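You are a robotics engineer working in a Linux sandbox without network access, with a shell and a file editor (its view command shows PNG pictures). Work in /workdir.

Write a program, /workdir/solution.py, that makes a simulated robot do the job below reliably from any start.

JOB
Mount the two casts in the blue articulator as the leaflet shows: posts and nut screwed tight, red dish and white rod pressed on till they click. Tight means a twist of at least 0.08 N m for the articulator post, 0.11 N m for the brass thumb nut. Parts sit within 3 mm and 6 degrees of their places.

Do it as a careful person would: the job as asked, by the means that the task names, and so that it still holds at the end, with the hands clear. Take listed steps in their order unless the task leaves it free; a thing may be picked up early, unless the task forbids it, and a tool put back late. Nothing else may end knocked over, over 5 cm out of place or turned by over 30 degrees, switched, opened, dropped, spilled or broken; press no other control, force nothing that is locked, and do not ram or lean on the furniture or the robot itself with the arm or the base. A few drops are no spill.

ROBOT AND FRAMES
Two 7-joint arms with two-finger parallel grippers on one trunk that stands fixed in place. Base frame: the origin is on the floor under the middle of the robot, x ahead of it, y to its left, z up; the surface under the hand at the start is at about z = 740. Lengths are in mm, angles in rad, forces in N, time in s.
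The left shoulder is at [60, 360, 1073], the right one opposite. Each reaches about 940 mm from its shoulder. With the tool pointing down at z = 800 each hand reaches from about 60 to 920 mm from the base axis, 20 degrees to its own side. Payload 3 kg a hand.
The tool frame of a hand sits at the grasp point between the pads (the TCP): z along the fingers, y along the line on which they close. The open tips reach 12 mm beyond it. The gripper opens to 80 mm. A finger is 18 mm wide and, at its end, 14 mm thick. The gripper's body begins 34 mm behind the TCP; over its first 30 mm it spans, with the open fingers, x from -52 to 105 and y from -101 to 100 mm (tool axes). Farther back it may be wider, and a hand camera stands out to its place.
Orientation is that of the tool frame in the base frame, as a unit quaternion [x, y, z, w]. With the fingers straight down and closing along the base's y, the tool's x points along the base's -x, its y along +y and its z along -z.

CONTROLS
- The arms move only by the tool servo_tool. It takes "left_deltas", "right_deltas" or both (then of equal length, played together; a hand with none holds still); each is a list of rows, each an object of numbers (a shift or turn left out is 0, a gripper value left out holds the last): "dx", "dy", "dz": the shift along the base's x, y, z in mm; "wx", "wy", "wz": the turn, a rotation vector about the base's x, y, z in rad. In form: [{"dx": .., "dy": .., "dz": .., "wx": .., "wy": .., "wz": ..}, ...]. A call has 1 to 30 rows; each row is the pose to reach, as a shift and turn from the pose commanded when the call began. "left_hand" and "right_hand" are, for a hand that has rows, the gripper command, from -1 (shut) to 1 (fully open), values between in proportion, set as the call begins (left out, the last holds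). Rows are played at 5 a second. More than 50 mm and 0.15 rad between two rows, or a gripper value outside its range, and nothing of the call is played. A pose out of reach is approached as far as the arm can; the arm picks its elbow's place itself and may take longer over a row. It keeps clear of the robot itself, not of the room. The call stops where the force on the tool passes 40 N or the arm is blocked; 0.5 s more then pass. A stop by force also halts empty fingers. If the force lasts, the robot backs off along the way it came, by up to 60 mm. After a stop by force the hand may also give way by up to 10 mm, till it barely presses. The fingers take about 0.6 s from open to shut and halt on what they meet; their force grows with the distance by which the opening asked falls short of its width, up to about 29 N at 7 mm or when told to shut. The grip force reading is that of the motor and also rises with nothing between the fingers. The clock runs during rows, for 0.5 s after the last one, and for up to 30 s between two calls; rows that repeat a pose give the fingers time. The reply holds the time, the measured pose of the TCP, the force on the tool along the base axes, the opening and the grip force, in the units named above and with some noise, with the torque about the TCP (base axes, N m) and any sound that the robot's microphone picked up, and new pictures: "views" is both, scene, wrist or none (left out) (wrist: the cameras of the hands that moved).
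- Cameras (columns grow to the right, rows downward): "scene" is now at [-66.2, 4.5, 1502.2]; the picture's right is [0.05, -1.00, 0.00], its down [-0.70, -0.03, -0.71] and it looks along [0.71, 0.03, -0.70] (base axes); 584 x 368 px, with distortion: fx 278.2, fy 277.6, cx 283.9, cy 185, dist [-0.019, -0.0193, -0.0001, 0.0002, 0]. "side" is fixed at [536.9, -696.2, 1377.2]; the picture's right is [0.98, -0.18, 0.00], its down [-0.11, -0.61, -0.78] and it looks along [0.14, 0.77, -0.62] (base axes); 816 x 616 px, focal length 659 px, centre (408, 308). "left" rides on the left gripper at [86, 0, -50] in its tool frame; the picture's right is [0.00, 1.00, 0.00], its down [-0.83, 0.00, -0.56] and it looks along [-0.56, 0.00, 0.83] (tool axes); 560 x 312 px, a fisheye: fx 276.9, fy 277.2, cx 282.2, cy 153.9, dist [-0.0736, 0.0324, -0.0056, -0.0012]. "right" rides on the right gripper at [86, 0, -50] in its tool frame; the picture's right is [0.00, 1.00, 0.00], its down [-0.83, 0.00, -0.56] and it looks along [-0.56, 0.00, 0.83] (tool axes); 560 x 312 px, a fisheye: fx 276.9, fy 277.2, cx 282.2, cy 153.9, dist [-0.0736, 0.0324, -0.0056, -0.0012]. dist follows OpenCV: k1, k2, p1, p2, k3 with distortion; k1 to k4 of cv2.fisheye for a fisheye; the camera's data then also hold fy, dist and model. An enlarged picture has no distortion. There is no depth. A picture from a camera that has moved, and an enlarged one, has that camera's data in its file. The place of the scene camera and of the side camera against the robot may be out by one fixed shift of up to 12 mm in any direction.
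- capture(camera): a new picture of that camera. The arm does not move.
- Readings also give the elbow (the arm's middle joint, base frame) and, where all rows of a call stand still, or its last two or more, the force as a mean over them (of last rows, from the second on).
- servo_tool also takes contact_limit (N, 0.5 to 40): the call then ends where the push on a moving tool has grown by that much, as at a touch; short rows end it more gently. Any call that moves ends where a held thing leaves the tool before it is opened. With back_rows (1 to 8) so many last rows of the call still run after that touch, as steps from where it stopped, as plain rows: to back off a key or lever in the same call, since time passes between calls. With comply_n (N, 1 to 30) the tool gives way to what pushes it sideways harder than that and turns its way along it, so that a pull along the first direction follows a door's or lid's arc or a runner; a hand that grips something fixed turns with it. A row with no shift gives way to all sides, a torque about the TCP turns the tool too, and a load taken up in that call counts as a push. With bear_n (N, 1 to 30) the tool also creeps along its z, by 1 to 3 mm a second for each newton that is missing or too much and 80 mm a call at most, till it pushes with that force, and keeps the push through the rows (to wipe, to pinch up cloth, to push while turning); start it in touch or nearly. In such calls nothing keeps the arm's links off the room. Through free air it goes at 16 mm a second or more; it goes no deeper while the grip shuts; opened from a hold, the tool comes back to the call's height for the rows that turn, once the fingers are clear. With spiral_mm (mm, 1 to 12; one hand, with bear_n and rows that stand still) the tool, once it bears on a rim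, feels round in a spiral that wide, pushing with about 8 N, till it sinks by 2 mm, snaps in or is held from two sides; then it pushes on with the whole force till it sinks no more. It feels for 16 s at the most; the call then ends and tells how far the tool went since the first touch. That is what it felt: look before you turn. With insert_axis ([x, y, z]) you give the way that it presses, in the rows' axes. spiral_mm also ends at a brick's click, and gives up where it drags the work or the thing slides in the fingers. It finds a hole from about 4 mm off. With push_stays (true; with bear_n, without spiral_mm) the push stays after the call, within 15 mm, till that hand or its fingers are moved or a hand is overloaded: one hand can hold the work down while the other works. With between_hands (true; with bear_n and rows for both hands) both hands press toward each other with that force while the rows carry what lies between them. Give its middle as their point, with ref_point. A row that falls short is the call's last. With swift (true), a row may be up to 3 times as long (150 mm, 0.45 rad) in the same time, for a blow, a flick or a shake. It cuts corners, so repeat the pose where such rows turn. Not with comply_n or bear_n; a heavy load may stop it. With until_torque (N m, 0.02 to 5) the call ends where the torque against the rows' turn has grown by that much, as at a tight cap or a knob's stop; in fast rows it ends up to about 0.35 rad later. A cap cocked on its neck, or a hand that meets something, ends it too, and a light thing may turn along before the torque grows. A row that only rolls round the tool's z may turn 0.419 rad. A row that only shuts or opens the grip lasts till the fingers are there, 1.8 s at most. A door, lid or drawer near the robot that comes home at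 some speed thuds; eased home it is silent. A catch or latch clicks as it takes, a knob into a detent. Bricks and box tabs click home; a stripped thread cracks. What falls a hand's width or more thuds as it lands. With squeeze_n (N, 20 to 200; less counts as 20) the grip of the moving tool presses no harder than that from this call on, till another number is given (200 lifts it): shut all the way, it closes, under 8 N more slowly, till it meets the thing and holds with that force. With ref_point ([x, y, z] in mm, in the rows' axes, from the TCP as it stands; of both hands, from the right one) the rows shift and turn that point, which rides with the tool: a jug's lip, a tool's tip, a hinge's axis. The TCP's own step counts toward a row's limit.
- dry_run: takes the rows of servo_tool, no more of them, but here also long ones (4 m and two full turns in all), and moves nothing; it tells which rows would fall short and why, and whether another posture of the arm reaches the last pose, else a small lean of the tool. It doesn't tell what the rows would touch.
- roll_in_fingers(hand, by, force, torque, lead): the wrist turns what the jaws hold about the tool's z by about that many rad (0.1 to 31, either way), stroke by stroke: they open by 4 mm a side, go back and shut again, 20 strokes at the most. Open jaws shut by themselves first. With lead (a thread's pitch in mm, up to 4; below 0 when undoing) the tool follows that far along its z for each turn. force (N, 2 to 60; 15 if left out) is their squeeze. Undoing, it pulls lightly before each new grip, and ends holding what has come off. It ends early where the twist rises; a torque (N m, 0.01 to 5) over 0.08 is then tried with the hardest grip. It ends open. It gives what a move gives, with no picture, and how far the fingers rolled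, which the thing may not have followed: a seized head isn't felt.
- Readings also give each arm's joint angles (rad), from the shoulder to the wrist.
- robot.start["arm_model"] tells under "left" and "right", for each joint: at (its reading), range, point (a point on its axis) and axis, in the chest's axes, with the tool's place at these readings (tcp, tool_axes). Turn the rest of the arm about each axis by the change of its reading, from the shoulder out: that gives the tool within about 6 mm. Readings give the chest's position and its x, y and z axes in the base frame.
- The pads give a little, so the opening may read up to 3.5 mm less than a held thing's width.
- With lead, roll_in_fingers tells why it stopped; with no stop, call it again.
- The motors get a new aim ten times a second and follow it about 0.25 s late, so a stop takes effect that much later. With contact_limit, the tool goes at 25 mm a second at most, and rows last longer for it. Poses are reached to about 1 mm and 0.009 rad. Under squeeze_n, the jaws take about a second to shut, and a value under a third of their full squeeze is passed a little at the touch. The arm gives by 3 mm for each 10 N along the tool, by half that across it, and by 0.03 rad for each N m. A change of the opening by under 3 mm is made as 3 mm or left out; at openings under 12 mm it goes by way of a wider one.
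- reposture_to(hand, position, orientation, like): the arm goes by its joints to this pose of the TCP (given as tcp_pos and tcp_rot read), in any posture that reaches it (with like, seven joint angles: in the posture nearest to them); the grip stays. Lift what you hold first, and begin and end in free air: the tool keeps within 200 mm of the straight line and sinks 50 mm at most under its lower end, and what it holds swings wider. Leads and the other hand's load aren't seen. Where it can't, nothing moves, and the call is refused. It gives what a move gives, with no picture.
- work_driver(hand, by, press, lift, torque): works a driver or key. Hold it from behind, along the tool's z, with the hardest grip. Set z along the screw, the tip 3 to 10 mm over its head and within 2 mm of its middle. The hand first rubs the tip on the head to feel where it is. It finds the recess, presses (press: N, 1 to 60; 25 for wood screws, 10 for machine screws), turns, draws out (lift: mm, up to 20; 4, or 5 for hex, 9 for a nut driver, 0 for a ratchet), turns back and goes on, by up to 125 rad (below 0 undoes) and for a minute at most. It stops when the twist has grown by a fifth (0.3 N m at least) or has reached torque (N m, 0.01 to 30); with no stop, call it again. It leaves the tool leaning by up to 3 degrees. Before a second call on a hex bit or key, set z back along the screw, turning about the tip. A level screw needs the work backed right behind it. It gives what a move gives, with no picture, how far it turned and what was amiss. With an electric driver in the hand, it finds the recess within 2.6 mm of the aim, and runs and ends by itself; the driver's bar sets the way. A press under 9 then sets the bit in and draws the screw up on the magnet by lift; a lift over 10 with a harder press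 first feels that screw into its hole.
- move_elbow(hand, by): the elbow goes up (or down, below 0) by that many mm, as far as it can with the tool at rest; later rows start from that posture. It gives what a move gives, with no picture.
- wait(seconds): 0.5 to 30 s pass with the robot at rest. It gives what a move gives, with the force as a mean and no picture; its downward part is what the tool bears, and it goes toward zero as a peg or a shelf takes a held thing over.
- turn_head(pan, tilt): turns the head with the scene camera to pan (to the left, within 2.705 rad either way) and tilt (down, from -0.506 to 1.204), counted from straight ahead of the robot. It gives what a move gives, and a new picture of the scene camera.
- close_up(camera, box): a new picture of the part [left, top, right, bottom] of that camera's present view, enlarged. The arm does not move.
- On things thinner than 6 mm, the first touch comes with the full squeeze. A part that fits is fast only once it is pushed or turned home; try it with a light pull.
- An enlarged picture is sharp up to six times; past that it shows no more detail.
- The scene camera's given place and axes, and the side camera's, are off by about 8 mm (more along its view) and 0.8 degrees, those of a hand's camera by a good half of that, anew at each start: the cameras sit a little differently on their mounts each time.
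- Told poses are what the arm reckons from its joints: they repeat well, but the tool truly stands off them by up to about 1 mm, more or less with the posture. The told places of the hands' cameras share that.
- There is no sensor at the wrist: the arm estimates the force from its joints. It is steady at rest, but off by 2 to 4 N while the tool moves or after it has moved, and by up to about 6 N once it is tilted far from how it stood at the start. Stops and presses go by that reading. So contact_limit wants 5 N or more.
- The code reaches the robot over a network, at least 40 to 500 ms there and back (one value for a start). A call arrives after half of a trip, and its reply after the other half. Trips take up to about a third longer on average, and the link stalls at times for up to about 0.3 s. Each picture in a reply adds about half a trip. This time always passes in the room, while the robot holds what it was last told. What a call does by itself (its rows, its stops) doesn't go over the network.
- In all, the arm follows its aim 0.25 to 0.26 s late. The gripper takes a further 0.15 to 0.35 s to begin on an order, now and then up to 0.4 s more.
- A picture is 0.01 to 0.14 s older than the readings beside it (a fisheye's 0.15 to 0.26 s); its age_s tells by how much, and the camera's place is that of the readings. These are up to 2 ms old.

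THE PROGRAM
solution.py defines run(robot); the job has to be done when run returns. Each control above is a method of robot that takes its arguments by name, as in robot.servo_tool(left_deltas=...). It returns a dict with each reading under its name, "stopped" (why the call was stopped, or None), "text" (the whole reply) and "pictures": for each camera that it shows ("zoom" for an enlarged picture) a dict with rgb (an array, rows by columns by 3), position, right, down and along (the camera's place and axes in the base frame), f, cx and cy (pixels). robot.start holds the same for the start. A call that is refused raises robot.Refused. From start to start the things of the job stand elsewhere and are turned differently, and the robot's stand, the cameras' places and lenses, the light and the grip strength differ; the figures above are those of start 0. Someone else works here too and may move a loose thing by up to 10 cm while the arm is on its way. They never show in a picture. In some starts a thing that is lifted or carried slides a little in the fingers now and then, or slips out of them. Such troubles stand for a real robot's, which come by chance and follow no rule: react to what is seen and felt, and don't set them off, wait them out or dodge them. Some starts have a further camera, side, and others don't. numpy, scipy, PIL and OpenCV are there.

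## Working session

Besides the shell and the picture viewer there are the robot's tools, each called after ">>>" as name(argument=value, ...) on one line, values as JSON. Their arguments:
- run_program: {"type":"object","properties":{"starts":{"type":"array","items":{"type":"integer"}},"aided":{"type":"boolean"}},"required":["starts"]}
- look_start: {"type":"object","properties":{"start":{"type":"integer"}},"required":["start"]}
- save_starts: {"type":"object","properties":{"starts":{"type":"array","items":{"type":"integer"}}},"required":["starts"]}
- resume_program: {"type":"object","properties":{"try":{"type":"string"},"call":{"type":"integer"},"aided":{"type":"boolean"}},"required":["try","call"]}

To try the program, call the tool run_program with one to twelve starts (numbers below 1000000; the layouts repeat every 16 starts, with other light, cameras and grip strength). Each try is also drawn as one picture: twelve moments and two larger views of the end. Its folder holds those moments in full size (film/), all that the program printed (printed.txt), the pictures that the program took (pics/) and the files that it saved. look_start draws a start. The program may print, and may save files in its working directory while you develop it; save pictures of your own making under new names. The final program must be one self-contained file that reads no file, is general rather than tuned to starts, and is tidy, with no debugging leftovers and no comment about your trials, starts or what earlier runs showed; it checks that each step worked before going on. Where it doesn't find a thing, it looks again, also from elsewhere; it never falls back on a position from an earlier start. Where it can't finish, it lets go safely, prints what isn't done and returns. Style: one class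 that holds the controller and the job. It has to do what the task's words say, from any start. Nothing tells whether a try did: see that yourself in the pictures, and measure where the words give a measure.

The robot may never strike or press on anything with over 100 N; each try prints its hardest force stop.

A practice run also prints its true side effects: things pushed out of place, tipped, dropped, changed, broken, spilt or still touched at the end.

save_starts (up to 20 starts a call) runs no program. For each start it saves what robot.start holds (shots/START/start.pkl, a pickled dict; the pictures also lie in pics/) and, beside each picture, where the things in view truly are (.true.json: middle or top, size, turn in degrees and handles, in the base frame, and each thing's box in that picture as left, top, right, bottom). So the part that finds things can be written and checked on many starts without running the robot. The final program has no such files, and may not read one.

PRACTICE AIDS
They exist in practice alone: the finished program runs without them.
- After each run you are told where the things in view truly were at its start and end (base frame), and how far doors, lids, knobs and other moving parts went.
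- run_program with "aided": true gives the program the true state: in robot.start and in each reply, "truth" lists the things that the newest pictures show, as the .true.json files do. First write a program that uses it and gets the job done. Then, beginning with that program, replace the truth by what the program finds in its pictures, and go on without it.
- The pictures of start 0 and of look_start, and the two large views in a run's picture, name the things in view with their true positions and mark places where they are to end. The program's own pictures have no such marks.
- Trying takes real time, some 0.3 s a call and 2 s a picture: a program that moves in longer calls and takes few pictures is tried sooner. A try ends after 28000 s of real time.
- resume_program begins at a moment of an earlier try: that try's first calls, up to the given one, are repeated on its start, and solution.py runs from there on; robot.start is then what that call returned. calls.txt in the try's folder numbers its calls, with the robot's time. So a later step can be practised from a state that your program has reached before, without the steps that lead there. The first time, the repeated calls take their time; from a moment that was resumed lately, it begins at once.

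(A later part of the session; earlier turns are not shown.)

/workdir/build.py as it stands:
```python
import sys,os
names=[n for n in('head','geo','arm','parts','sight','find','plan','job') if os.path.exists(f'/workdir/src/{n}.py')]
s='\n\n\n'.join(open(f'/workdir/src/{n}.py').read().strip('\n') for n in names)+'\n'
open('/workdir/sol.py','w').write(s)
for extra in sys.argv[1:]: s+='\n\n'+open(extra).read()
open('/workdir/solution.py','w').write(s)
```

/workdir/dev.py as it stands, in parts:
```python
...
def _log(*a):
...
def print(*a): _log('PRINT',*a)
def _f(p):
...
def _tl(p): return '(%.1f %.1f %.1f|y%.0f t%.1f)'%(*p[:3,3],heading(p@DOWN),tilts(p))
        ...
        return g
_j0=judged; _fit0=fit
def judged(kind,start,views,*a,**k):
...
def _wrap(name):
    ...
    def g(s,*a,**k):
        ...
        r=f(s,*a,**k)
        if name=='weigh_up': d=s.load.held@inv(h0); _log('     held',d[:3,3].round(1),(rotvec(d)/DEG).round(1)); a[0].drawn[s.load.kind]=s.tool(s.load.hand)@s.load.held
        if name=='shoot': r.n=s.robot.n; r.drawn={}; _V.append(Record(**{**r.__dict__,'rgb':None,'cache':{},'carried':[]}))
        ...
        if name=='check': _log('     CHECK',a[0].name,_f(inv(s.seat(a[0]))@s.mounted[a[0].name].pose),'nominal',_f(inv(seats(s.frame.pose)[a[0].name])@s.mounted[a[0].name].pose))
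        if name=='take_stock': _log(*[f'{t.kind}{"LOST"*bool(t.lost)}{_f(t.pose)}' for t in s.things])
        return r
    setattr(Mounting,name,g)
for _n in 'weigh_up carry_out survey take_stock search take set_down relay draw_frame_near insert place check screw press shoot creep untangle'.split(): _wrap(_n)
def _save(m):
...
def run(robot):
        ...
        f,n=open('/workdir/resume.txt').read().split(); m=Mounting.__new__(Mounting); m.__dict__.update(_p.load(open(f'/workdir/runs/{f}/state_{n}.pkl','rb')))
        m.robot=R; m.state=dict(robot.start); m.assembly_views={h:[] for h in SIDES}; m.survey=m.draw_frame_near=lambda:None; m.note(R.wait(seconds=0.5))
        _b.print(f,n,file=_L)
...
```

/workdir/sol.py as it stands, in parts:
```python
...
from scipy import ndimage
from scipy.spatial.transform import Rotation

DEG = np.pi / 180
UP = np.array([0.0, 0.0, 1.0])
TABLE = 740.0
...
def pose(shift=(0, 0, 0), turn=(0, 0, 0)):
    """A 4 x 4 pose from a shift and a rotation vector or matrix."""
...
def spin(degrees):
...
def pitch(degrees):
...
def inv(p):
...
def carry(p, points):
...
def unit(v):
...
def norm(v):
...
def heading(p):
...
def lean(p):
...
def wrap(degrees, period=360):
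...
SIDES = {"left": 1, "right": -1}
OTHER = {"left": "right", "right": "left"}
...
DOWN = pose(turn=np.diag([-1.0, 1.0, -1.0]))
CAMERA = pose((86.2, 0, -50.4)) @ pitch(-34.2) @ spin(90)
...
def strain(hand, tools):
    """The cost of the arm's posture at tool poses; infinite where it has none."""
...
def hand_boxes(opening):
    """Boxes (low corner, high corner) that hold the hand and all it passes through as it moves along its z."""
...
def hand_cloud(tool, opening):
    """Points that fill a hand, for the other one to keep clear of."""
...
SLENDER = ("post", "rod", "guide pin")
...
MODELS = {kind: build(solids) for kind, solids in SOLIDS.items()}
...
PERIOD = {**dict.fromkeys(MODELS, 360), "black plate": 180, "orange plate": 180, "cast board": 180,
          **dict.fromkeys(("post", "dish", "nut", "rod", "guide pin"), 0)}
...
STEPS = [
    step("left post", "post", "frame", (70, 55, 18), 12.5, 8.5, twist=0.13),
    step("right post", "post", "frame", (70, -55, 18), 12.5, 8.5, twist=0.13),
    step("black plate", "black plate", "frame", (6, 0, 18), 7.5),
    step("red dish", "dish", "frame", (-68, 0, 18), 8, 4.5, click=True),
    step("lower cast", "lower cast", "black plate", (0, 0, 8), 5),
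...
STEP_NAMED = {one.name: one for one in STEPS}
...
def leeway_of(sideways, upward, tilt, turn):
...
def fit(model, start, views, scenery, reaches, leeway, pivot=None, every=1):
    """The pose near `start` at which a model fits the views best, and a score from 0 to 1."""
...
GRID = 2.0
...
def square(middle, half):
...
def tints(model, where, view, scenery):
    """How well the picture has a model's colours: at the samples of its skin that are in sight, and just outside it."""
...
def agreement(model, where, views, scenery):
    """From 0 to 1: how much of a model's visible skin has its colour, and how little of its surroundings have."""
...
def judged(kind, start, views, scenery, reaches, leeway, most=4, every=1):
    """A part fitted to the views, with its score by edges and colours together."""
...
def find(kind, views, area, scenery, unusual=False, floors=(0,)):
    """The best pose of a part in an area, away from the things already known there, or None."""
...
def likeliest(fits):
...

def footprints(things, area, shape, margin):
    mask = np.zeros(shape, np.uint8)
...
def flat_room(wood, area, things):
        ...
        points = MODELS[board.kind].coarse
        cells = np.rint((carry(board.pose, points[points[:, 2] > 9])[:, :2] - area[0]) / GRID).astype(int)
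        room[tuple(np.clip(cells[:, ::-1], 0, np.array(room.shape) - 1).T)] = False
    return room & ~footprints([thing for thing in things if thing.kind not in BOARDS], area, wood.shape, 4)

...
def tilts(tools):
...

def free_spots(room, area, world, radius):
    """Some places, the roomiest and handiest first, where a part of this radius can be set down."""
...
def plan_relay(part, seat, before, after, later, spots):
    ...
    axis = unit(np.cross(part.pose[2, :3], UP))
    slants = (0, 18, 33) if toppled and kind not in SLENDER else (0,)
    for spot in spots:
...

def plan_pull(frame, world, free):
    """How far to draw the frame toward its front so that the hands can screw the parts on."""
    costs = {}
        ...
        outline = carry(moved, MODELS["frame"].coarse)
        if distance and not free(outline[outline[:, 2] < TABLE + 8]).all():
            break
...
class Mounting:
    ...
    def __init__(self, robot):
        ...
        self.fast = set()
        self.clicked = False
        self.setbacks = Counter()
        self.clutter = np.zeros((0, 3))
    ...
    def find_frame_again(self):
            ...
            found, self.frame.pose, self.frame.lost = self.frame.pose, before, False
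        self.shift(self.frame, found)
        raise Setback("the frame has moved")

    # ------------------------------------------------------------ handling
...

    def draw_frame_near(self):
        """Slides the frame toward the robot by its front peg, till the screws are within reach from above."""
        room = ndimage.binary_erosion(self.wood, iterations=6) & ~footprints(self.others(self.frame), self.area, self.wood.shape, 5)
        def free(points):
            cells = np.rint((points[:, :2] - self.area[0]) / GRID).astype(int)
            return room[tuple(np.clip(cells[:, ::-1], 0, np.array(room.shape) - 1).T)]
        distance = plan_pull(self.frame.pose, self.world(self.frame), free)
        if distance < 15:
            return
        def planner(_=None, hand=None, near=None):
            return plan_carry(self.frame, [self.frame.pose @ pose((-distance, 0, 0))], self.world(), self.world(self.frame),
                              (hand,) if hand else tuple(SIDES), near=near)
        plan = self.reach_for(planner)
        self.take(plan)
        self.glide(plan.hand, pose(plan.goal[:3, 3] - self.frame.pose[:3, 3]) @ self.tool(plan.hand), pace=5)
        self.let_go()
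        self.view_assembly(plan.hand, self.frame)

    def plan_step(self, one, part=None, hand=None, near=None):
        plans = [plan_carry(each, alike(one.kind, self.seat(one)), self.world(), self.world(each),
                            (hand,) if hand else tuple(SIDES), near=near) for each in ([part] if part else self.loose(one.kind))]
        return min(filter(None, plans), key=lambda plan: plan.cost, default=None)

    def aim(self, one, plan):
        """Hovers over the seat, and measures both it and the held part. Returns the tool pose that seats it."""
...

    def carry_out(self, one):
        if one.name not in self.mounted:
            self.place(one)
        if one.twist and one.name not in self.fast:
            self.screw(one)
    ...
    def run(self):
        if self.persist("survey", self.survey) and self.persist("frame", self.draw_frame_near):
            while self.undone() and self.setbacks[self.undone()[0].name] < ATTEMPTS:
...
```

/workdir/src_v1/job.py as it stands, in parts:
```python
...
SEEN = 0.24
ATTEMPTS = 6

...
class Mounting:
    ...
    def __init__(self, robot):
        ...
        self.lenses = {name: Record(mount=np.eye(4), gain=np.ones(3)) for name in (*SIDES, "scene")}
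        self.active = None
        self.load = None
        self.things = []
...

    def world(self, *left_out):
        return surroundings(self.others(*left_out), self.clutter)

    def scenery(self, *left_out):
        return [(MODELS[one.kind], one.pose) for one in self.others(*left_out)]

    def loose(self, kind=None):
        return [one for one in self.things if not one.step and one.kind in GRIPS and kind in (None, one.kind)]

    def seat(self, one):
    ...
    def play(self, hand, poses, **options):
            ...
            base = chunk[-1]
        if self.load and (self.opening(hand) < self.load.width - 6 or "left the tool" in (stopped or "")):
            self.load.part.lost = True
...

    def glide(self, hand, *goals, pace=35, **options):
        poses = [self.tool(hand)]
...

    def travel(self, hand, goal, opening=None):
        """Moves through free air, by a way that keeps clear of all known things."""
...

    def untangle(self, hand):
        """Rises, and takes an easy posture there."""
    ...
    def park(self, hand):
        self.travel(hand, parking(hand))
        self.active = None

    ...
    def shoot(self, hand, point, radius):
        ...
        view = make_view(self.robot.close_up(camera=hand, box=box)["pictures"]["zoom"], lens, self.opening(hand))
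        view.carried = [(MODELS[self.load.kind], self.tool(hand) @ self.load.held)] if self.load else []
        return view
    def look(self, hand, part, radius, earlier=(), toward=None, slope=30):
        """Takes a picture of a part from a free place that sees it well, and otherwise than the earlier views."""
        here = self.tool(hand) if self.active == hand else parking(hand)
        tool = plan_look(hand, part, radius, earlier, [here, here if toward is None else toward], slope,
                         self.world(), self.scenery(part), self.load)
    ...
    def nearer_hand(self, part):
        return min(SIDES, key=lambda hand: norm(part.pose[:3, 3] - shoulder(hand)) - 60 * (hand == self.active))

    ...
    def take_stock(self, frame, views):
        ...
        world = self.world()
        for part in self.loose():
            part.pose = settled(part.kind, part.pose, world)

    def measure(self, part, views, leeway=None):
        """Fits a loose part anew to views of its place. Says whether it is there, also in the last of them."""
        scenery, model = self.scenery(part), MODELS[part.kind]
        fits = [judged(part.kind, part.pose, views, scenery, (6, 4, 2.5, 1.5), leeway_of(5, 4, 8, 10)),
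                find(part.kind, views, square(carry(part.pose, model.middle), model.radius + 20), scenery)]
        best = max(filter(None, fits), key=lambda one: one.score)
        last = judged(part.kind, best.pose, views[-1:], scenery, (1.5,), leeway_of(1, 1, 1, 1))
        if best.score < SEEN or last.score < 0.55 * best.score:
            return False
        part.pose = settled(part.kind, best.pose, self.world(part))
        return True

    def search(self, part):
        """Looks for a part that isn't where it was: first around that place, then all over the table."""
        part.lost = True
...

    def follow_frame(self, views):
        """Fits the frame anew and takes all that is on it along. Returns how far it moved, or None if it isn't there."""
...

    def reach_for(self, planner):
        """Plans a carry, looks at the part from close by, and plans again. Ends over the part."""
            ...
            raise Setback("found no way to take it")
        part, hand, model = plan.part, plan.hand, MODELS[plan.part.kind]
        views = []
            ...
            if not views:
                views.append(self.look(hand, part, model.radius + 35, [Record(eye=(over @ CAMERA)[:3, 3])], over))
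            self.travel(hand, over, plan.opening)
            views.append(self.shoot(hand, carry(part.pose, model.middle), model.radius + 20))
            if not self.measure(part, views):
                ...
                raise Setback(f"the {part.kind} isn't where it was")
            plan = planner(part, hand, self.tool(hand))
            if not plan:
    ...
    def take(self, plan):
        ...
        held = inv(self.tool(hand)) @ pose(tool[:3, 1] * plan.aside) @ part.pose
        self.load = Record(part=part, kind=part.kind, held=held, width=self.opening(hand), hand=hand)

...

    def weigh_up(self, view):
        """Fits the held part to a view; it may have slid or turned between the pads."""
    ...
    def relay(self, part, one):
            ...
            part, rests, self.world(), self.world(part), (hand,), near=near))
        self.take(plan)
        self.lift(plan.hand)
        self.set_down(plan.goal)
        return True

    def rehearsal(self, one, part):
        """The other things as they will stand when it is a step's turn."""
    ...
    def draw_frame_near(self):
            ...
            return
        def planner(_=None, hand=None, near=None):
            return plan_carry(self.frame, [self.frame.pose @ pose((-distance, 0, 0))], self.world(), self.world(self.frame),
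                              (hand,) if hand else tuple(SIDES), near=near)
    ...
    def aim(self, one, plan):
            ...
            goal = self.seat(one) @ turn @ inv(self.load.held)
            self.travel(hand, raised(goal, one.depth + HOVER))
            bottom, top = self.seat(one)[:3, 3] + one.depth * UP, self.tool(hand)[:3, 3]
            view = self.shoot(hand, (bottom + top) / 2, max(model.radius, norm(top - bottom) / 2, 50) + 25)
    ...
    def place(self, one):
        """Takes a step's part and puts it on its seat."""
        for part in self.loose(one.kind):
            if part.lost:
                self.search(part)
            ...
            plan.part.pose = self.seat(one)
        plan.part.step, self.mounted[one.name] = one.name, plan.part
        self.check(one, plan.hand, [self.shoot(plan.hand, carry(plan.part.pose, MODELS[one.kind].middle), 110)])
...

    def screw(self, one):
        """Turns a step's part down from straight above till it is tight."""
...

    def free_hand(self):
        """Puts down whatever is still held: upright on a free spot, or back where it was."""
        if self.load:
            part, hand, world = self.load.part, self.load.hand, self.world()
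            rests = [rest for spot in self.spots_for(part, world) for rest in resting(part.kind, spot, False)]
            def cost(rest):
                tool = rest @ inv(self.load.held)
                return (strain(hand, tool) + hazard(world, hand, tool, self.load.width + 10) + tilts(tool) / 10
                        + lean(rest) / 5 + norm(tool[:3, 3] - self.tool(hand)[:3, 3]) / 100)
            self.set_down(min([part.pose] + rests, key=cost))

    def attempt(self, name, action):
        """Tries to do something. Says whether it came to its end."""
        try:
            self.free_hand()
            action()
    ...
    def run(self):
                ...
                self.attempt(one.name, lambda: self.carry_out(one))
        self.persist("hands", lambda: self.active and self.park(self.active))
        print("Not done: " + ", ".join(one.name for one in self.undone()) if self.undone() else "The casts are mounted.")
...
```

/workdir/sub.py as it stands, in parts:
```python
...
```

```bash
cd /workdir && cat > e4.py <<'E'
from sub import *
sub('plan','slants = (0, 18, 33) if toppled and kind not in SLENDER else (0,)','slants = (0,) if kind in SLENDER or not toppled else (0, 18, 33) if MODELS[kind].high[2] > 20 else (0, 25, 45)')
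sub('plan','def free_spots','''def liftable(part, world):
    """Whether some hand can get at a part at all."""
    away = [pose((0, 0, 250)) @ part.pose]
    return plan_carry(part, away, world, surroundings([], np.zeros((0, 3))), limit=30) is not None


def free_spots''')
J='job'
sub(J,'ATTEMPTS = 6','ATTEMPTS = 8')
sub(J,'        self.active = None\n        self.load','        self.at_work = set()\n        self.load')
sub(J,'''    def world(self, *left_out):
        return surroundings(self.others(*left_out), self.clutter)
''','''    def world(self, *left_out):
        return surroundings(self.others(*left_out), self.clutter)

    def load_of(self, hand):
        return self.load if self.load and self.load.hand == hand else None

    def load_pose(self):
        return self.tool(self.load.hand) @ self.load.held
''')
between(J,'        if self.load and (self.opening(hand) < self.load.width - 6','    def glide','''        if self.load_of(hand) and (self.opening(hand) < self.load.width - 2.5 or "left the tool" in (stopped or "")):
            self.catch_up()
        return stopped

    def catch_up(self):
        """The held part has slipped: gives it up for lost, or finds how it hangs in the fingers now."""
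        load, part = self.load, self.load.part
        part.pose, self.load = self.load_pose(), None
        self.play(load.hand, [self.tool(load.hand)] * 6)
        if self.opening(load.hand) < 3:
            part.lost = True
            raise Setback(f"the {part.kind} slipped out of the fingers")
        self.load, load.width = load, self.opening(load.hand)
        self.weigh_up()
        raise Setback(f"the {part.kind} slid in the fingers")

''')
between(J,'    def travel(','    def untangle','''    def travel(self, hand, goal, opening=None, alone=True):
        """Moves through free air, by a way that keeps clear of all known things. Alone, it parks the other hand first."""
        other, world, load = OTHER[hand], self.world(), self.load_of(hand)
        if other in self.at_work and alone:
            self.park(other)
        if other in self.at_work:
            held = [carry(self.load_pose(), MODELS[self.load.kind].coarse)] if self.load_of(other) else []
            world.points = np.concatenate([world.points, hand_cloud(self.tool(other), self.opening(other)), *held])
        self.at_work.add(hand)
        joints = self.state[hand + "_joint angles"]
        if max(abs(joints[0]), abs(joints[2])) > 1.8:
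            self.untangle(hand)
        options = {} if opening is None else {hand + "_hand": float(opening / 40 - 1)}
        stops = route(world, hand, self.tool(hand), goal, max(self.opening(hand), opening or 0), load)
        stopped = self.glide(hand, *stops, pace=25 if load else 38, **options)
        if not stopped and self.miss(hand, goal) > 2:
            stopped = self.glide(hand, goal)
        if stopped or self.miss(hand, goal) > 4:
            self.untangle(hand)
            raise Setback(f"the {hand} arm didn't get there ({stopped or 'out of reach'})")

''')
sub(J,'''        self.travel(hand, parking(hand))
        self.active = None''','''        self.travel(hand, parking(hand), alone=False)
        self.at_work.discard(hand)''')
sub(J,'view.carried = [(MODELS[self.load.kind], self.tool(hand) @ self.load.held)] if self.load else []','view.carried = [(MODELS[self.load.kind], self.load_pose())] if self.load else []')
sub(J,'here = self.tool(hand) if self.active == hand else parking(hand)\n        tool = plan_look(hand, part, radius, earlier, [here,','here = self.tool(hand)\n        tool = plan_look(hand, part, radius, earlier, [here,')
sub(J,'60 * (hand == self.active)','60 * (hand in self.at_work)')
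between(J,'    def measure(','    def follow_frame','''    def spot(self, part, views, area):
        """The best fit of a part in an area, however it lies: on the table or on the articulator."""
        scenery = self.scenery(part)
        fits = [find_any_way(part.kind, views, area, scenery, enough=0.42)]
        around = square(self.frame.pose[:3, 3], 105)
        around = np.array([np.maximum(area[0], around[0]), np.minimum(area[1], around[1])])
        if part is not self.frame and likeliest(fits).score < 0.42 and (around[1] - around[0]).min() > 40:
            top = max(one.pose[2, 3] + MODELS[one.kind].high[2] for one in self.mounted.values() if one.kind not in SLENDER)
            fits.append(find_any_way(part.kind, views, around, scenery, np.arange(13, top - TABLE + 6, 12), 0.42))
        return likeliest(fits)

    def measure(self, part, views):
        """Fits a loose part anew to views of its place. Says whether it is there, also in the last of them."""
        scenery, model = self.scenery(part), MODELS[part.kind]
        area = square(carry(part.pose, model.middle), model.radius + 20)
        best = likeliest([judged(part.kind, part.pose, views, scenery, (6, 4, 2.5, 1.5), leeway_of(5, 4, 8, 10)),
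                          find(part.kind, views, area, scenery)])
        if best.score < 0.33:
            best = likeliest([best, self.spot(part, views, area)])
        last = judged(part.kind, best.pose, views[-1:], scenery, (1.5,), leeway_of(1, 1, 1, 1))
        if best.score < SEEN or last.score < 0.55 * best.score:
            return False
        part.pose = settled(part.kind, best.pose, self.world(part))
        return True

    def notice_moves(self, view):
        """Gives up for lost the loose parts whose places a view shows empty."""
        for part in self.loose():
            shown = next(tints(MODELS[part.kind], part.pose, view, self.scenery(part)))
            if not part.lost and len(shown) > 70 and shown.mean() < 0.07:
                part.lost = True
                raise Setback(f"the {part.kind} has been moved")

    def search(self, part):
        """Looks for a part that isn't where it was: first around that place, then all over the table."""
        part.lost = True
        middle = carry(part.pose, MODELS[part.kind].middle)
        around = thing("dish", pose((*middle[:2], TABLE + 25)))
        hand, views = self.nearer_hand(around), []
        for _ in range(3):
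            views.append(self.look(hand, around, 190, views, slope=15))
        found = self.spot(part, views, square(middle, 210))
        if found.score < SEEN:
            for hand in SIDES:
                views += self.sweep(hand, self.area.mean(0))
            for _ in range(3):
                views.append(self.look(self.nearer_hand(self.frame), self.frame, 130, views[11:], slope=50))
            found = likeliest([found, self.spot(part, views, self.area)])
        if found.score < SEEN - 0.06:
            raise Setback(f"the {part.kind} isn't in sight")
        part.pose, part.lost = settled(part.kind, found.pose, self.world()), False

''')
sub(J,'''[Record(eye=(over @ CAMERA)[:3, 3])], over))
''','''[Record(eye=(over @ CAMERA)[:3, 3])], over))
                self.notice_moves(self.shoot(hand, carry(part.pose, model.middle), 200))
''')
sub(J,'self.load = Record(part=part, kind=part.kind, held=held, width=self.opening(hand), hand=hand)','self.load = Record(part=part, kind=part.kind, held=held, width=self.opening(hand), hand=hand, origin=part.pose)')
between(J,'    def weigh_up','    def rehearsal','''    def weigh_up(self, view=None):
        """Fits the held part to a view; it may have slid or turned between the pads."""
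        load, tool, model = self.load, self.tool(self.load.hand), MODELS[self.load.kind]
        view = view or self.shoot(load.hand, carry(self.load_pose(), model.middle), model.radius + 30)
        view.carried = []
        pivot = tool @ pose((0, 0, 2.5))
        down = unit(tool[:3, 1] * tool[2, 1] - UP)

        def rated(start, reaches, leeway):
            where, edges = fit(model, start, [view], (), reaches, leeway, pivot)
            return Record(pose=where, score=edges * agreement(model, where, [view], ()))

        best = rated(self.load_pose(), (2.5, 1.5, 1), np.r_[1, 0.7, 1, DEG, DEG, DEG])
        slides = [(0, 0), (8, 0), (16, 0), (24, 0), (32, 0)] + [(slide, turn) for slide in (0, 8) for turn in (14, -14, 28, -28, 45, -45)]
        for slide, turn in slides:
            if turn == 0 or best.score < 0.26:
                start = pose(slide * down) @ pivot @ pitch(turn) @ inv(pivot) @ self.load_pose()
                slid = rated(start, (9, 6, 4, 2.5, 1.5, 1), np.r_[4, 0.7, 4, 1.5 * DEG, 8 * DEG, 2 * DEG])
                if slid.score > 1.12 * best.score + 0.02:
                    best = slid
        if best.score > 0.12:
            load.held = inv(tool) @ best.pose
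        view.carried = [(model, self.load_pose())]

    def release(self, hand, back=STAND_OFF):
        """Opens the fingers a little and backs off along them."""
        self.set_fingers(hand, min(self.opening(hand) + 10, 80))
        self.glide(hand, self.tool(hand) @ pose((0, 0, -back)), pace=9)

    def let_go(self):
        load = self.load
        load.part.pose, self.load = self.load_pose(), None
        self.release(load.hand)

    def set_down(self, rest):
        """Puts the held part down on the table or a board."""
        hand = self.load.hand
        self.travel(hand, raised(rest @ inv(self.load.held), headroom(self.load.kind)))
        self.weigh_up()
        self.glide(hand, raised(rest @ inv(self.load.held), headroom(self.load.kind) - 6), pace=8)
        self.creep(hand, raised(rest @ inv(self.load.held), -2.5), 5.5)
        self.let_go()

    def spots_for(self, part, world, *ghosts):
        room = flat_room(self.wood, self.area, self.others() + list(ghosts))
        return free_spots(room, self.area, world, norm(MODELS[part.kind].high[:2] - MODELS[part.kind].low[:2]) / 2 + 10)

    def relay(self, part):
        """Moves a part to a free spot from which it can be taken well to its seat. Says whether it could."""
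        one = next(one for one in STEPS if one.kind == part.kind and one.name not in self.mounted)
        later = self.rehearsal(one, part)
        after = surroundings(self.others(part) + [ghost for ghost in later if ghost.step], self.clutter)
        first = plan_relay(part, seats(self.frame.pose)[one.name], self.world(), after, surroundings(later, self.clutter),
                           self.spots_for(part, after, *later))
        if first:
            plan = self.reach_for(first, lambda hand, near: plan_carry(part, first.goals, self.world(), after, (hand,), near=near))
            self.take(plan)
            self.lift(plan.hand)
            self.set_down(plan.goal)
            part.pose = first.rest
        return bool(first)

    def hand_over(self, part):
        """Turns a toppled part upright by passing it from hand to hand, and sets it down. Says whether it could."""
        def planner(hands, near=None):
            after = self.world(part)
            return plan_handover(part, self.world(), after, self.spots_for(part, after), self.frame.pose[:3, 3], hands, near)
        plan = lean(part.pose) > 45 and planner(tuple(SIDES))
        if plan:
            plan = self.reach_for(plan, lambda hand, near: planner((hand,), near))
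            self.take(plan)
            self.lift(plan.hand)
            self.travel(plan.hand, plan.goal @ inv(self.load.held))
            self.travel(plan.then.hand, plan.goal @ plan.then.grasp @ pose((0, 0, -APART)), plan.then.opening, alone=False)
            self.weigh_up()
            part.pose = self.load_pose()
            self.take(plan.then)
            self.release(plan.hand, APART)
            self.park(plan.hand)
            self.free_hand()
        return bool(plan)

    def make_way(self, part):
        """For a part that no hand can bring to its seat: moves it to a better place, or else a neighbour away."""
        if liftable(part, self.world()) and (self.relay(part) or self.hand_over(part)):
            return True
        def distance(other):
            return norm(carry(other.pose, MODELS[other.kind].middle) - carry(part.pose, MODELS[part.kind].middle))
        neighbours = sorted((other for other in self.loose() if other is not part and distance(other) < 160), key=distance)
        return any(liftable(other, self.world()) and self.relay(other) for other in neighbours)

''')
between(J,'    def reach_for','        part, hand, model = plan.part','''    def reach_for(self, plan, planner):
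        """Looks at a plan's part from close by, and has it planned again for that hand. Ends over the part."""
''')
sub(J,'plan = planner(part, hand, self.tool(hand))','plan = planner(hand, self.tool(hand))')
between(J,'        def planner(_=None, hand=None, near=None):\n            return plan_carry(self.frame','        self.take(plan)\n        self.glide(plan.hand, pose(plan.goal','''        def planner(hands, near=None):
            goal = self.frame.pose @ pose((-distance, 0, 0))
            return plan_carry(self.frame, [goal], self.world(), self.world(self.frame), hands, near=near)
        plan = planner(tuple(SIDES))
        if not plan:
            raise Setback("found no way to take it")
        plan = self.reach_for(plan, lambda hand, near: planner((hand,), near))
''')
sub(J,'''            self.travel(hand, raised(goal, one.depth + HOVER))
''','''            if attempt == 0 or self.miss(hand, raised(goal, one.depth + HOVER)) > 25:
                self.travel(hand, raised(goal, one.depth + HOVER + 20))
            self.creep(hand, raised(goal, one.depth + HOVER), 8)
''')
between(J,'        for part in self.loose(one.kind):\n            if part.lost','        self.take(plan)\n        self.lift(plan.hand)\n        self.clicked','''        for part in self.loose():
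            if part.lost:
                self.search(part)
        for part in self.loose(one.kind):
            if self.sits(one, part.pose):
                return self.mount(one, part, self.nearer_hand(part))
        plan = self.plan_step(one)
        if not plan:
            moved = any(self.make_way(part) for part in self.loose(one.kind))
            raise Setback("a part had to be moved first" if moved else "found no way to take it")
        if not self.assembly_views[plan.hand]:
            if one.base == "frame":
                self.view_assembly(plan.hand, self.frame)
            else:
                self.check(STEP_NAMED[one.base], plan.hand)
        plan = self.reach_for(plan, lambda hand, near: self.plan_step(one, plan.part, hand, near))
''')
between(J,'        plan.part.step, self.mounted[one.name] = one.name, plan.part','    def screw','''        self.mount(one, plan.part, plan.hand, [self.shoot(plan.hand, carry(plan.part.pose, MODELS[one.kind].middle), 110)])

    def mount(self, one, part, hand, views=()):
        part.step, self.mounted[one.name] = one.name, part
        self.check(one, hand, views)

    def sits(self, one, where):
        """Whether a step's part at this pose is in its place, or engaged there if it is still to be made fast."""
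        off, middle = inv(self.seat(one)) @ where, MODELS[one.kind].middle * UP
        highest = one.proud if (one.twist or one.click) and one.name not in self.fast else 2.8
        askew = wrap(heading(off), PERIOD[one.kind]) if PERIOD[one.kind] else 0
        return norm((carry(off, middle) - middle)[:2]) < 2.9 and -4 < off[2, 3] < highest and lean(off) < 5.5 and abs(askew) < 5

    def check(self, one, hand, views=()):
        """Looks whether a step's part sits in its place, and again if in doubt. Returns how high over it."""
        part = self.mounted[one.name]
        for count in (2, 4):
            views = self.view_assembly(hand, part, views, count)
            if one.base == "bow":
                self.refit(self.mounted["bow"], views)
            found = likeliest(judged(part.kind, start, views, self.scenery(part), (5, 3, 2, 1.5), leeway_of(4, 3, 4, 6))
                              for start in (part.pose, self.seat(one)))
            if found.score > 0.15 and self.sits(one, found.pose):
                off = inv(self.seat(one)) @ found.pose
                part.pose = found.pose @ spin((wrap(heading(off), PERIOD[one.kind]) if PERIOD[one.kind] else 0) - heading(off))
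                return off[2, 3]
        part.pose, part.lost = found.pose, found.score < SEEN
        self.unmount(one)
        raise Setback(f"the {one.name} doesn't sit in its place")

''')
between(J,'    def free_hand','    def attempt','''    def free_hand(self):
        """Puts down whatever is still held: upright on a free spot, or else as it lay before."""
        if self.load:
            load, world, model = self.load, self.world(), MODELS[self.load.kind]
            upright = alike("dish", np.eye(4)) if load.kind != "guide pin" else []
            lying = [spin(yaw) @ pose(turn=load.origin[:3, :3]) for yaw in range(0, 360, 45)] if lean(load.origin) > 45 else []
            rests = [resting(load.kind, spot, turn) for spot in self.spots_for(load.part, world) for turn in upright + lying]
            def cost(rest):
                tool = rest @ inv(load.held)
                crowded = box_gaps(world, raised(rest, 4), np.array([(model.low, model.high)]))[0][0] < 1.5
                return (strain(load.hand, tool) + min(hazard(world, load.hand, tool, load.width + 10), 60) + tilts(tool) / 10
                        + lean(rest) / 5 + 20 * crowded + norm(tool[:3, 3] - self.tool(load.hand)[:3, 3]) / 100)
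            self.set_down(min(rests + [load.origin] * bool(load.origin[2, 3] < TABLE + 15), key=cost, default=load.origin))

''')
sub(J,'self.persist("hands", lambda: self.active and self.park(self.active))','self.persist("hands", lambda: [self.park(hand) for hand in list(self.at_work)])')
E
python e4.py && python build.py && grep -n "active" src/*.py; sed -n '/    def aim/,/    def insert/p' src/job.py
```

```text
    def aim(self, one, plan):
        """Hovers over the seat, and measures both it and the held part. Returns the tool pose that seats it."""
        hand, model, base = plan.hand, MODELS[one.kind], self.mounted[one.base]
        turn = spin(heading(inv(self.seat(one)) @ plan.goal))
        for attempt in range(3):
            goal = self.seat(one) @ turn @ inv(self.load.held)
            if attempt == 0 or self.miss(hand, raised(goal, one.depth + HOVER)) > 25:
                self.travel(hand, raised(goal, one.depth + HOVER + 20))
            self.creep(hand, raised(goal, one.depth + HOVER), 8)
            bottom, top = self.seat(one)[:3, 3] + one.depth * UP, self.tool(hand)[:3, 3]
            view = self.shoot(hand, (bottom + top) / 2, max(model.radius, norm(top - bottom) / 2, 50) + 25)
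            self.weigh_up(view)
            moved = self.follow_frame([view])
            if attempt == 0 and (moved or 0) > 3:
                self.view_assembly(hand, base)
                continue
            views = self.assembly_views[hand] + [view]
            self.follow_frame(views)
            if base is not self.frame:
                self.refit(base, views)
            better = self.seat(one) @ turn @ inv(self.load.held)
            if norm(better[:3, 3] - goal[:3, 3]) < 6 and norm(rotvec(better @ inv(goal))) < 4 * DEG:
                return better
            if not np.isfinite(strain(hand, better) + hazard(self.world(), hand, raised(better, 1), self.load.width + 9)):
                raise Setback(f"the {one.name} has turned too far in the fingers")
        raise Setback(f"couldn't line the {one.name} up with its place")

    def insert(self, one, hand, goal):
```

```bash
cd /workdir && cat > e5.py <<'E'
from sub import *
J='job'
between(J,'    def notice_moves','    def search','''    def notice_moves(self, view):
        """Looks for any loose part whose place a view shows empty."""
        for part in self.loose():
            before, shown = part.pose, next(tints(MODELS[part.kind], part.pose, view, self.scenery(part)))
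            if len(shown) > 70 and shown.mean() < 0.07:
                self.search(part)
                if norm(part.pose[:3, 3] - before[:3, 3]) > 10:
                    raise Setback(f"the {part.kind} has been moved")

''')
sub(J,'score=edges * agreement(model, where, [view], ()))','score=edges * (1 + agreement(model, where, [view], ())) / 2)')
sub(J,'if best.score > 0.12:\n            load.held','if best.score > 0.1:\n            load.held')
between(J,'    def draw_frame_near','    def plan_step','''    def draw_frame_near(self):
        """Slides the frame toward the robot by its front peg, till the screws are within reach from above."""
        if self.frame.lost:
            self.find_frame_again()
        assembly = self.mounted.values()
        room = ndimage.binary_erosion(self.wood, iterations=6) & ~footprints(self.others(*assembly), self.area, self.wood.shape, 5)
        distance = plan_pull(self.frame.pose, self.world(*assembly), room, self.area)

        def planner(hands, near=None):
            goal = self.frame.pose @ pose((-distance, 0, 0))
            return plan_carry(self.frame, [goal], self.world(), self.world(*assembly), hands, near=near)

        plan = distance > 15 and planner(tuple(SIDES))
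        if plan:
            plan = self.reach_for(plan, lambda hand, near: planner((hand,), near))
            self.take(plan)
            self.load = None
            self.glide(plan.hand, pose(plan.goal[:3, 3] - self.frame.pose[:3, 3]) @ self.tool(plan.hand), pace=5)
            self.release(plan.hand)
            self.shift(self.frame, plan.goal)
            self.view_assembly(plan.hand, self.frame)
        self.frame_is_near = True

''')
sub(J,'        self.clicked = False\n        self.setbacks','        self.clicked = self.frame_is_near = False\n        self.setbacks')
sub(J,'''        self.shift(self.frame, found)
''','''        self.shift(self.frame, found)
        self.frame_is_near = "red dish" in self.mounted
''')
sub(J,'''    def carry_out(self, one):
''','''    def carry_out(self, one):
        if not self.frame_is_near:
            self.draw_frame_near()
''')
sub(J,'if self.persist("survey", self.survey) and self.persist("frame", self.draw_frame_near):','if self.persist("survey", self.survey):')
sub('plan','def plan_pull(frame, world, free):\n    """How far to draw the frame toward its front so','def plan_pull(frame, world, room, area):\n    """How far to draw the frame toward its front, within a mask of an area, so')
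sub('plan','not free(outline[outline[:, 2] < TABLE + 8]).all():','not room[cells_of(outline[outline[:, 2] < TABLE + 8], area, room)].all():')
sub('find','''        cells = np.rint((carry(board.pose, points[points[:, 2] > 9])[:, :2] - area[0]) / GRID).astype(int)
        room[tuple(np.clip(cells[:, ::-1], 0, np.array(room.shape) - 1).T)] = False
''','''        room[cells_of(carry(board.pose, points[points[:, 2] > 9]), area, room)] = False
''')
sub('find','def footprints','''def cells_of(points, area, mask):
    """The indices of points in a mask of an area."""
    cells = np.rint((points[:, :2] - area[0]) / GRID).astype(int)
    return tuple(np.clip(cells[:, ::-1], 0, np.array(mask.shape) - 1).T)


def footprints''')
# ---- dev
D='dev.py'
sub(D,"'weigh_up carry_out survey","'hand_over make_way catch_up weigh_up carry_out survey")
sub(D,"; a[0].drawn[s.load.kind]=s.tool(s.load.hand)@s.load.held","; _V[-1].drawn[s.load.kind]=s.load_pose()")
sub(D,"        if name=='take_stock'","""        if name=='search': _log('     FOUND',_f(a[0].pose),'mid',carry(a[0].pose,MODELS[a[0].kind].middle).round(),_truth(s,a[0].kind))
        if name=='take_stock'""")
sub(D,"_j0=judged","""_NAMES={'post':'post','black plate':'black','dish':'dish','lower cast':'lower','bite record':'bite','upper cast':'upper cast','orange plate':'orange','bow':'bow','nut':'nut','rod':'rod','guide pin':'pin','frame':'frame'}
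def _truth(m,kind): return [np.round(t.get('middle',0)).tolist() for t in m.state.get('truth') or [] if _NAMES[kind] in t['name']]
_drop=Record(rng=None,p=0,done=set(),armed=None)
_p0=Mounting.play; _a0=Mounting.aim
def _aim(s,one,plan):
    if _drop.p and one.name not in _drop.done:
        _drop.done.add(one.name); u,f,g=_drop.rng.random(3)
        if u<_drop.p: _drop.armed=f if g<0.6 else 0.7+0.3*f
    return _a0(s,one,plan)
def _play(s,hand,poses,**o):
    if _drop.armed is not None and s.load and len(poses)>4:
        k=max(int(_drop.armed*len(poses)),1); _drop.armed=None; _p0(s,hand,poses[:k]); load,s.load=s.load,None
        _log('DROP',load.kind,_tl(s.tool(hand)))
        _p0(s,hand,(poses[k:]+[poses[-1]]*4)[:4],**{hand+'_hand':min((load.width+8)/40-1,1)}); _p0(s,hand,[s.tool(hand)],**{hand+'_hand':-1}); s.load=load; s.catch_up()
    return _p0(s,hand,poses,**o)
Mounting.aim=_aim; Mounting.play=_play
_j0=judged""")
sub(D,"    _M[0]=m\n","""    _M[0]=m
    if robot.start.get('truth') is not None: _drop.p=float(open('/workdir/drops.txt').read()); _drop.rng=np.random.default_rng(int(abs(sum(robot.start['left_tcp_pos']))*10)+int(os.getcwd().split('/')[-1][:3]))
""")
sub(D,"m.survey=m.draw_frame_near=lambda:None","m.survey=lambda:None")
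E
python e5.py && python build.py dev.py && python -c "
import json;print([(t['name'],list(t)) for t in json.load(open('shots/0/pics/000_scene.true.json'))][:1]);print([t['name'] for t in json.load(open('shots/0/pics/000_scene.true.json'))])"; ls runs/016_start6 | head -20; cat > t24.py <<'E'
from t22 import *
m.at_work=set(); rng=np.random.default_rng(int(sys.argv[1]))
m.things=[t for t in m.things if t.kind!='black plate' or not setattr(t,'pose',pose((651,222,748)))]
for kind,turn in (('dish',90),('nut',90),('lower cast',80),('upper cast',100),('bite record',70),('post',90),('guide pin',90),('rod',90),('black plate',180),('dish',180)):
  line=f'{kind} {turn}:'
  for rep in range(3):
    p=(m.loose(kind) or [m.mounted['left post']])[0]; old=p.pose; one=[s for s in STEPS if s.kind==kind][0]; W=m.world(p)
    while 1:
        sp=np.r_[rng.uniform(640,800),rng.uniform(-120,280),0]; sp[2]=ground(W,sp)
        p.pose=resting(kind,sp,spin(rng.uniform(0,360))@pitch(turn)@spin(rng.integers(4)*90))
        if box_gaps(W,raised(p.pose,6),np.array([(MODELS[kind].low,MODELS[kind].high)]))[0][0]>3: break
    t=time.time(); later=m.rehearsal(one,p); after=surroundings(m.others(p),m.clutter); S=seats(m.frame.pose)[one.name]; L=surroundings(later,m.clutter)
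    h=plan_carry(p,alike(kind,S),m.world(),L); how='direct'
    if not h and not liftable(p,m.world()): how='STUCK'
    elif not h:
        h=plan_relay(p,S,m.world(),after,L,m.spots_for(p,after)); how='relay'
        if not h: h=plan_handover(p,m.world(),after,m.spots_for(p,after),m.frame.pose[:3,3]); how='hand'
    line+=f' | {sp[:2].round()} {how} {d(h)} %.0fs'%(time.time()-t); p.pose=old
  print(line,flush=True)
E
python t24.py 0
```

```text
calls.txt
film
film.png
log.txt
pics
printed.txt
solution.py
state_121.pkl
state_130.pkl
state_137.pkl
state_62.pkl
state_92.pkl
views.pkl
dish 90: | [770. 245.] relay l8 w32 10/35 2s | [757. -50.] STUCK NONE 1s | [660. 148.] hand NONE 45s
nut 90: | [701. 279.] relay l7 w27 10/35 2s | [773. 195.] relay l4 w27 44/1 2s | [649.  14.] relay l6 w27 10/35 2s
lower cast 80: | [712. 199.] relay l19 w61 49/14 2s | [705. -41.] STUCK NONE 1s | [793. -60.] STUCK NONE 0s
upper cast 100: | [782. 209.] direct l25 w61 40/68 0s | [768. 249.] direct l24 w67 32/68 0s | [789. -94.] relay r25 w65 29/50 1s
bite record 70: | [730. -16.] STUCK NONE 0s | [782. -30.] STUCK NONE 0s | [705. 244.] STUCK NONE 1s
post 90: | [778. -96.] STUCK NONE 1s | [760. 224.] direct l11 w22 22/68 0s | [733. -42.] direct l11 w21 44/46 0s
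guide pin 90: | [716. 245.] direct l20 w8 22/68 0s | [759. 221.] direct l20 w8 22/68 0s | [753. 208.] relay l15 w8 10/10 4s
rod 90: | [708. 272.] direct l14 w14 22/68 0s | [721. 181.] relay l4 w14 0/0 6s | [749. 210.] relay l3 w14 0/0 5s
black plate 180: | [784. -86.] STUCK NONE 1s | [788. -59.] STUCK NONE 1s | [703. -27.] hand l21 w52 0/90 18s
dish 180: | [791. -55.] STUCK NONE 1s | [749. 215.] hand l17 w32 0/90 21s | [751. 245.] hand l18 w32 10/80 29sTraceback (most recent call last):
  File "<string>", line 2, in <module>
    import json;print([(t['name'],list(t)) for t in json.load(open('shots/0/pics/000_scene.true.json'))][:1]);print([t['name'] for t in json.load(open('shots/0/pics/000_scene.true.json'))])
                        ~^^^^^^^^
TypeError: string indices must be integers, not 'str'
```

```bash
cd /workdir && cat > e6.py <<'E'
from sub import *
J='job'
between('plan','def liftable','def free_spots','''def plan_lift(part, world, hands=tuple(SIDES), near=None):
    """How a hand can get at a part at all, or None."""
    return plan_carry(part, [pose((0, 0, 200)) @ part.pose], world, surroundings([], np.zeros((0, 3))), hands, 35, near)


def shoves(part, world, table, area):
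    """The (direction, length) pairs by which a part can slide freely, those that end with the most room first."""
    points = carry(part.pose, MODELS[part.kind].coarse)
    middle, bottom = points.mean(0), points[:, 2].min()
    low, tall = (cKDTree(np.r_[world.points[world.points[:, 2] > bottom + height], [middle + 999]]) for height in (2.5, 35))
    found = []
    for azimuth in range(0, 360, 20):
        way = spin(azimuth)[:3, 0]
        for length in range(10, 81, 10):
            gap = low.query(points + length * way, distance_upper_bound=40)[0].min()
            if gap < 2 or not table[cells_of(points + length * way, area, table)].all():
                break
            end = middle + length * way
            found.append((min(gap, 30) + min(tall.query(end + 35 * UP)[0], 120) - 0.25 * length - 0.1 * abs(end[0] - 700), way, length))
    return [(way, length) for _, way, length in sorted(found, key=lambda one: -one[0]) if length in (20, 40, 60, 80)]


def plan_shove(part, before, after, table, area):
    """How the shut fingers can push a part to a better place: a hand and its poses at both ends, or None."""
    points = carry(part.pose, MODELS[part.kind].coarse)
    middle = points.mean(0)
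    before, after = nearby(before, middle, 330), nearby(after, middle, 330)
    turns = [spin(azimuth) @ pitch(tilt) @ DOWN for tilt in (0, 22, -22, 40) for azimuth in range(0, 360, 30)]
    tips = hand_boxes(0)[[0, 3]][:, CORNERS, np.arange(3)].reshape(-1, 3)
    for way, length in shoves(part, after, table, area):
        ahead, aside = ((points - middle) @ np.c_[way, np.cross(UP, way)]).T
        rear = middle + way * (ahead[np.abs(aside) < 16].min() - 4)
        for turn in turns:
            corners = carry(turn, tips)
            front = carry(turn, (0, 0, 12)) * (1, 1, 0)
            front += way * ((corners[corners[:, 2] < corners[:, 2].min() + 20] - front) @ way).max()
            start = pose(np.r_[(rear - front)[:2], max(points[:, 2].min() + 2.5, middle[2] - 4) - corners[:, 2].min()]) @ turn
            path = [pose(way * along) @ start for along in np.linspace(0, length + 4, length // 10 + 1)]
            hand = min(SIDES, key=lambda side: strain(side, np.array(path)).max())
            if (strain(hand, np.array(path)).max() < 6 and hazard(before, hand, start, 0) < 12
                    and all(hazard(after, hand, tool, 0) < 12 for tool in path[1:])):
                return Record(hand=hand, start=start, end=path[-1])
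    return None


''')
sub('head','from scipy.spatial.transform','from scipy.spatial import cKDTree\nfrom scipy.spatial.transform')
between(J,'    def make_way','    def rehearsal','''    def carry_off(self, part):
        """Takes a part however it can be taken, and puts it on a free spot. Says whether it could."""
        plan = plan_lift(part, self.world())
        if plan:
            plan = self.reach_for(plan, lambda hand, near: plan_lift(part, self.world(), (hand,), near))
            self.take(plan)
            self.lift(plan.hand)
            self.free_hand(back=False)
        return bool(plan)

    def shove(self, part):
        """Pushes a part out of a tight place with the tips of the shut fingers. Says whether it could."""
        table = ndimage.binary_erosion(self.wood | footprints(self.others(), self.area, self.wood.shape, 14), iterations=8)
        plan = plan_shove(part, self.world(), self.world(part), table, self.area)
        if plan:
            self.travel(plan.hand, plan.start @ pose((0, 0, -STAND_OFF)), 0)
            self.assembly_views = {side: [] for side in SIDES}
            part.lost = True
            if self.creep(plan.hand, plan.start) < 3:
                self.creep(plan.hand, plan.end, 6)
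                self.glide(plan.hand, pose(3 * unit(plan.start[:3, 3] - plan.end[:3, 3])) @ self.tool(plan.hand))
            self.glide(plan.hand, self.tool(plan.hand) @ pose((0, 0, -STAND_OFF)), pace=9)
        return bool(plan)

    def make_way(self, part):
        """For a part that no hand can bring to its seat: gets it to a better place, or else a neighbour away."""
        if plan_lift(part, self.world()) and (self.relay(part) or self.hand_over(part) or self.carry_off(part)):
            return True
        def distance(other):
            return norm(carry(other.pose, MODELS[other.kind].middle) - carry(part.pose, MODELS[part.kind].middle))
        neighbours = sorted((other for other in self.loose() if other is not part and distance(other) < 160), key=distance)
        movable = [other for other in neighbours if plan_lift(other, self.world())]
        return (any(plan_lift(part, self.world(other)) and self.relay(other) for other in movable)
                or self.shove(part) or any(self.relay(other) for other in movable))

''')
sub(J,'''    def free_hand(self):
        """Puts down whatever is still held: upright on a free spot, or else as it lay before."""''','''    def free_hand(self, back=True):
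        """Puts down whatever is held: on a free spot, upright if it can be, or else back where it was."""''')
sub(J,'[load.origin] * bool(load.origin[2, 3] < TABLE + 15)','[load.origin] * bool(back and load.origin[2, 3] < TABLE + 15)')
sub(J,'''            self.park(plan.hand)
            self.free_hand()''','''            self.park(plan.hand)
            self.free_hand(back=False)''')
sub('t24.py',"liftable(p,m.world()): how='STUCK'","""plan_lift(p,m.world()):
        table=ndimage.binary_erosion(m.wood|footprints(m.others(),m.area,m.wood.shape,14),iterations=8); s=plan_shove(p,m.world(),after,table,m.area)
        how='STUCK' if not s else f'shove{(s.end-s.start)[:2,3].round()} t{tilts(s.start):.0f} '+str(bool(plan_lift(Record(kind=kind,failed=[],pose=s.end@inv(s.start)@p.pose),after)))""")
E
python e6.py; python build.py dev.py; python t24.py 0 | grep -o '^[a-z ]* [0-9]*:\|| [^|]*\(STUCK\|shove\)[^|]*' | tr '\n' ' '; python -c "
import json;d=json.load(open('shots/0/pics/000_scene.true.json'));print(str(d)[:500])"; python -c "
import json;d=json.load(open('shots/0/pics/000_scene.true.json'));print([t.get('name') for v in d.values() if isinstance(v,list) for t in v])"
```

```text
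dish 90: | [757. -50.] STUCK NONE 3s  nut 90: lower cast 80: | [705. -41.] shove[12. 21.] t22 False NONE 2s  | [793. -60.] shove[12. 21.] t22 False NONE 2s upper cast 100: bite record 70: | [730. -16.] shove[ 12. -21.] t22 True NONE 1s  | [782. -30.] shove[ 4. 24.] t0 False NONE 3s  | [705. 244.] shove[  4. -24.] t0 False NONE 2s post 90: guide pin 90: rod 90: black plate 180: | [784. -86.] shove[-12.  21.] t0 False NONE 4s  | [788. -59.] shove[12. 21.] t22 True NONE 3s  dish 180: | [791. -55.] STUCK NONE 3s  {'time_s': 0.0, 'things': [{'name': 'blue articulator frame', 'centre': [750.0, 30.0, 755.0], 'size': [144.0, 180.0, 30.0], 'yaw': -90.0, 'tilt': 0, 'foot_top_z': [740.0, 770.0], 'box': [267, 159, 302, 193]}, {'name': 'black mounting plate', 'centre': [671.0, 166.0, 754.0], 'size': [52.0, 52.0, 13.0], 'yaw': -87.0, 'tilt': 0, 'foot_top_z': [748.0, 761.0], 'box': [240, 182, 254, 194]}, {'name': 'yellow lower cast', 'centre': [668.0, 253.0, 769.0], 'size': [67.0, 57.0, 43.0], 'yaw': -87.0, 'tilt':
['blue articulator frame', 'black mounting plate', 'yellow lower cast', 'purple bite record', 'green upper cast', 'orange mounting plate', 'blue articulator bow', 'guide pin', 'articulator post', 'articulator post', 'red guide dish', 'brass thumb nut', 'white rest rod', 'address label', 'wooden parts board', 'label feeder']
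```

```bash
cd /workdir && cat > e7.py <<'E'
from sub import *
sub('plan','''    """How the shut fingers can push a part to a better place: a hand and its poses at both ends, or None."""''','''    """How the shut fingers can push a part, best to where it can be taken: a hand and its poses at both ends, or None."""''')
sub('plan','    for way, length in shoves(part, after, table, area):\n','    plans = []\n    for way, length in shoves(part, after, table, area):\n')
sub('plan','''                return Record(hand=hand, start=start, end=path[-1])
    return None
''','''                plans.append(Record(hand=hand, start=start, end=path[-1]))
                if plan_lift(Record(kind=part.kind, pose=pose(way * length) @ part.pose, failed=[]), after):
                    return plans[-1]
                break
    return plans[0] if plans else None
''')
sub('job','self.wood | footprints(self.others(), self.area, self.wood.shape, 14), iterations=8)','ndimage.binary_fill_holes(self.wood | footprints(self.others(), self.area, self.wood.shape, 14)), iterations=8)')
sub('job','''        table = ndimage.binary_erosion(ndimage.binary_fill_holes(self.wood | footprints(self.others(), self.area, self.wood.shape, 14)), iterations=8)
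        plan = plan_shove(part, self.world(), self.world(part), table, self.area)''','''        table = ndimage.binary_fill_holes(self.wood | footprints(self.others(), self.area, self.wood.shape, 14))
        plan = plan_shove(part, self.world(), self.world(part), ndimage.binary_erosion(table, iterations=8), self.area)''')
sub('dev.py',"t.get('middle',0)","t.get('centre',0)")
sub('dev.py',"for t in m.state.get('truth') or [] if","for t in (lambda x:x['things'] if isinstance(x,dict) else x)(m.state.get('truth') or []) if")
sub('dev.py',"'hand_over make_way","'shove carry_off hand_over make_way")
E
python e7.py; python build.py dev.py; python t24.py 0 | grep -o '^[a-z ]* [0-9]*:\|| [^|]*\(STUCK\|shove\)[^|]*' | tr '\n' ' '; echo 0.45 > drops.txt
```

```text
dish 90: | [757. -50.] STUCK NONE 3s  nut 90: lower cast 80: | [705. -41.] shove[12. 21.] t22 False NONE 6s  | [793. -60.] shove[12. 21.] t22 False NONE 4s upper cast 100: bite record 70: | [730. -16.] shove[ 12. -21.] t22 True NONE 1s  | [782. -30.] shove[ 4. 24.] t0 False NONE 3s  | [705. 244.] shove[ 79. -29.] t0 True NONE 8s post 90: guide pin 90: rod 90: black plate 180: | [784. -86.] shove[-12.  21.] t0 False NONE 7s  | [788. -59.] shove[12. 21.] t22 True NONE 5s  dish 180: | [791. -55.] STUCK NONE 3s  
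```

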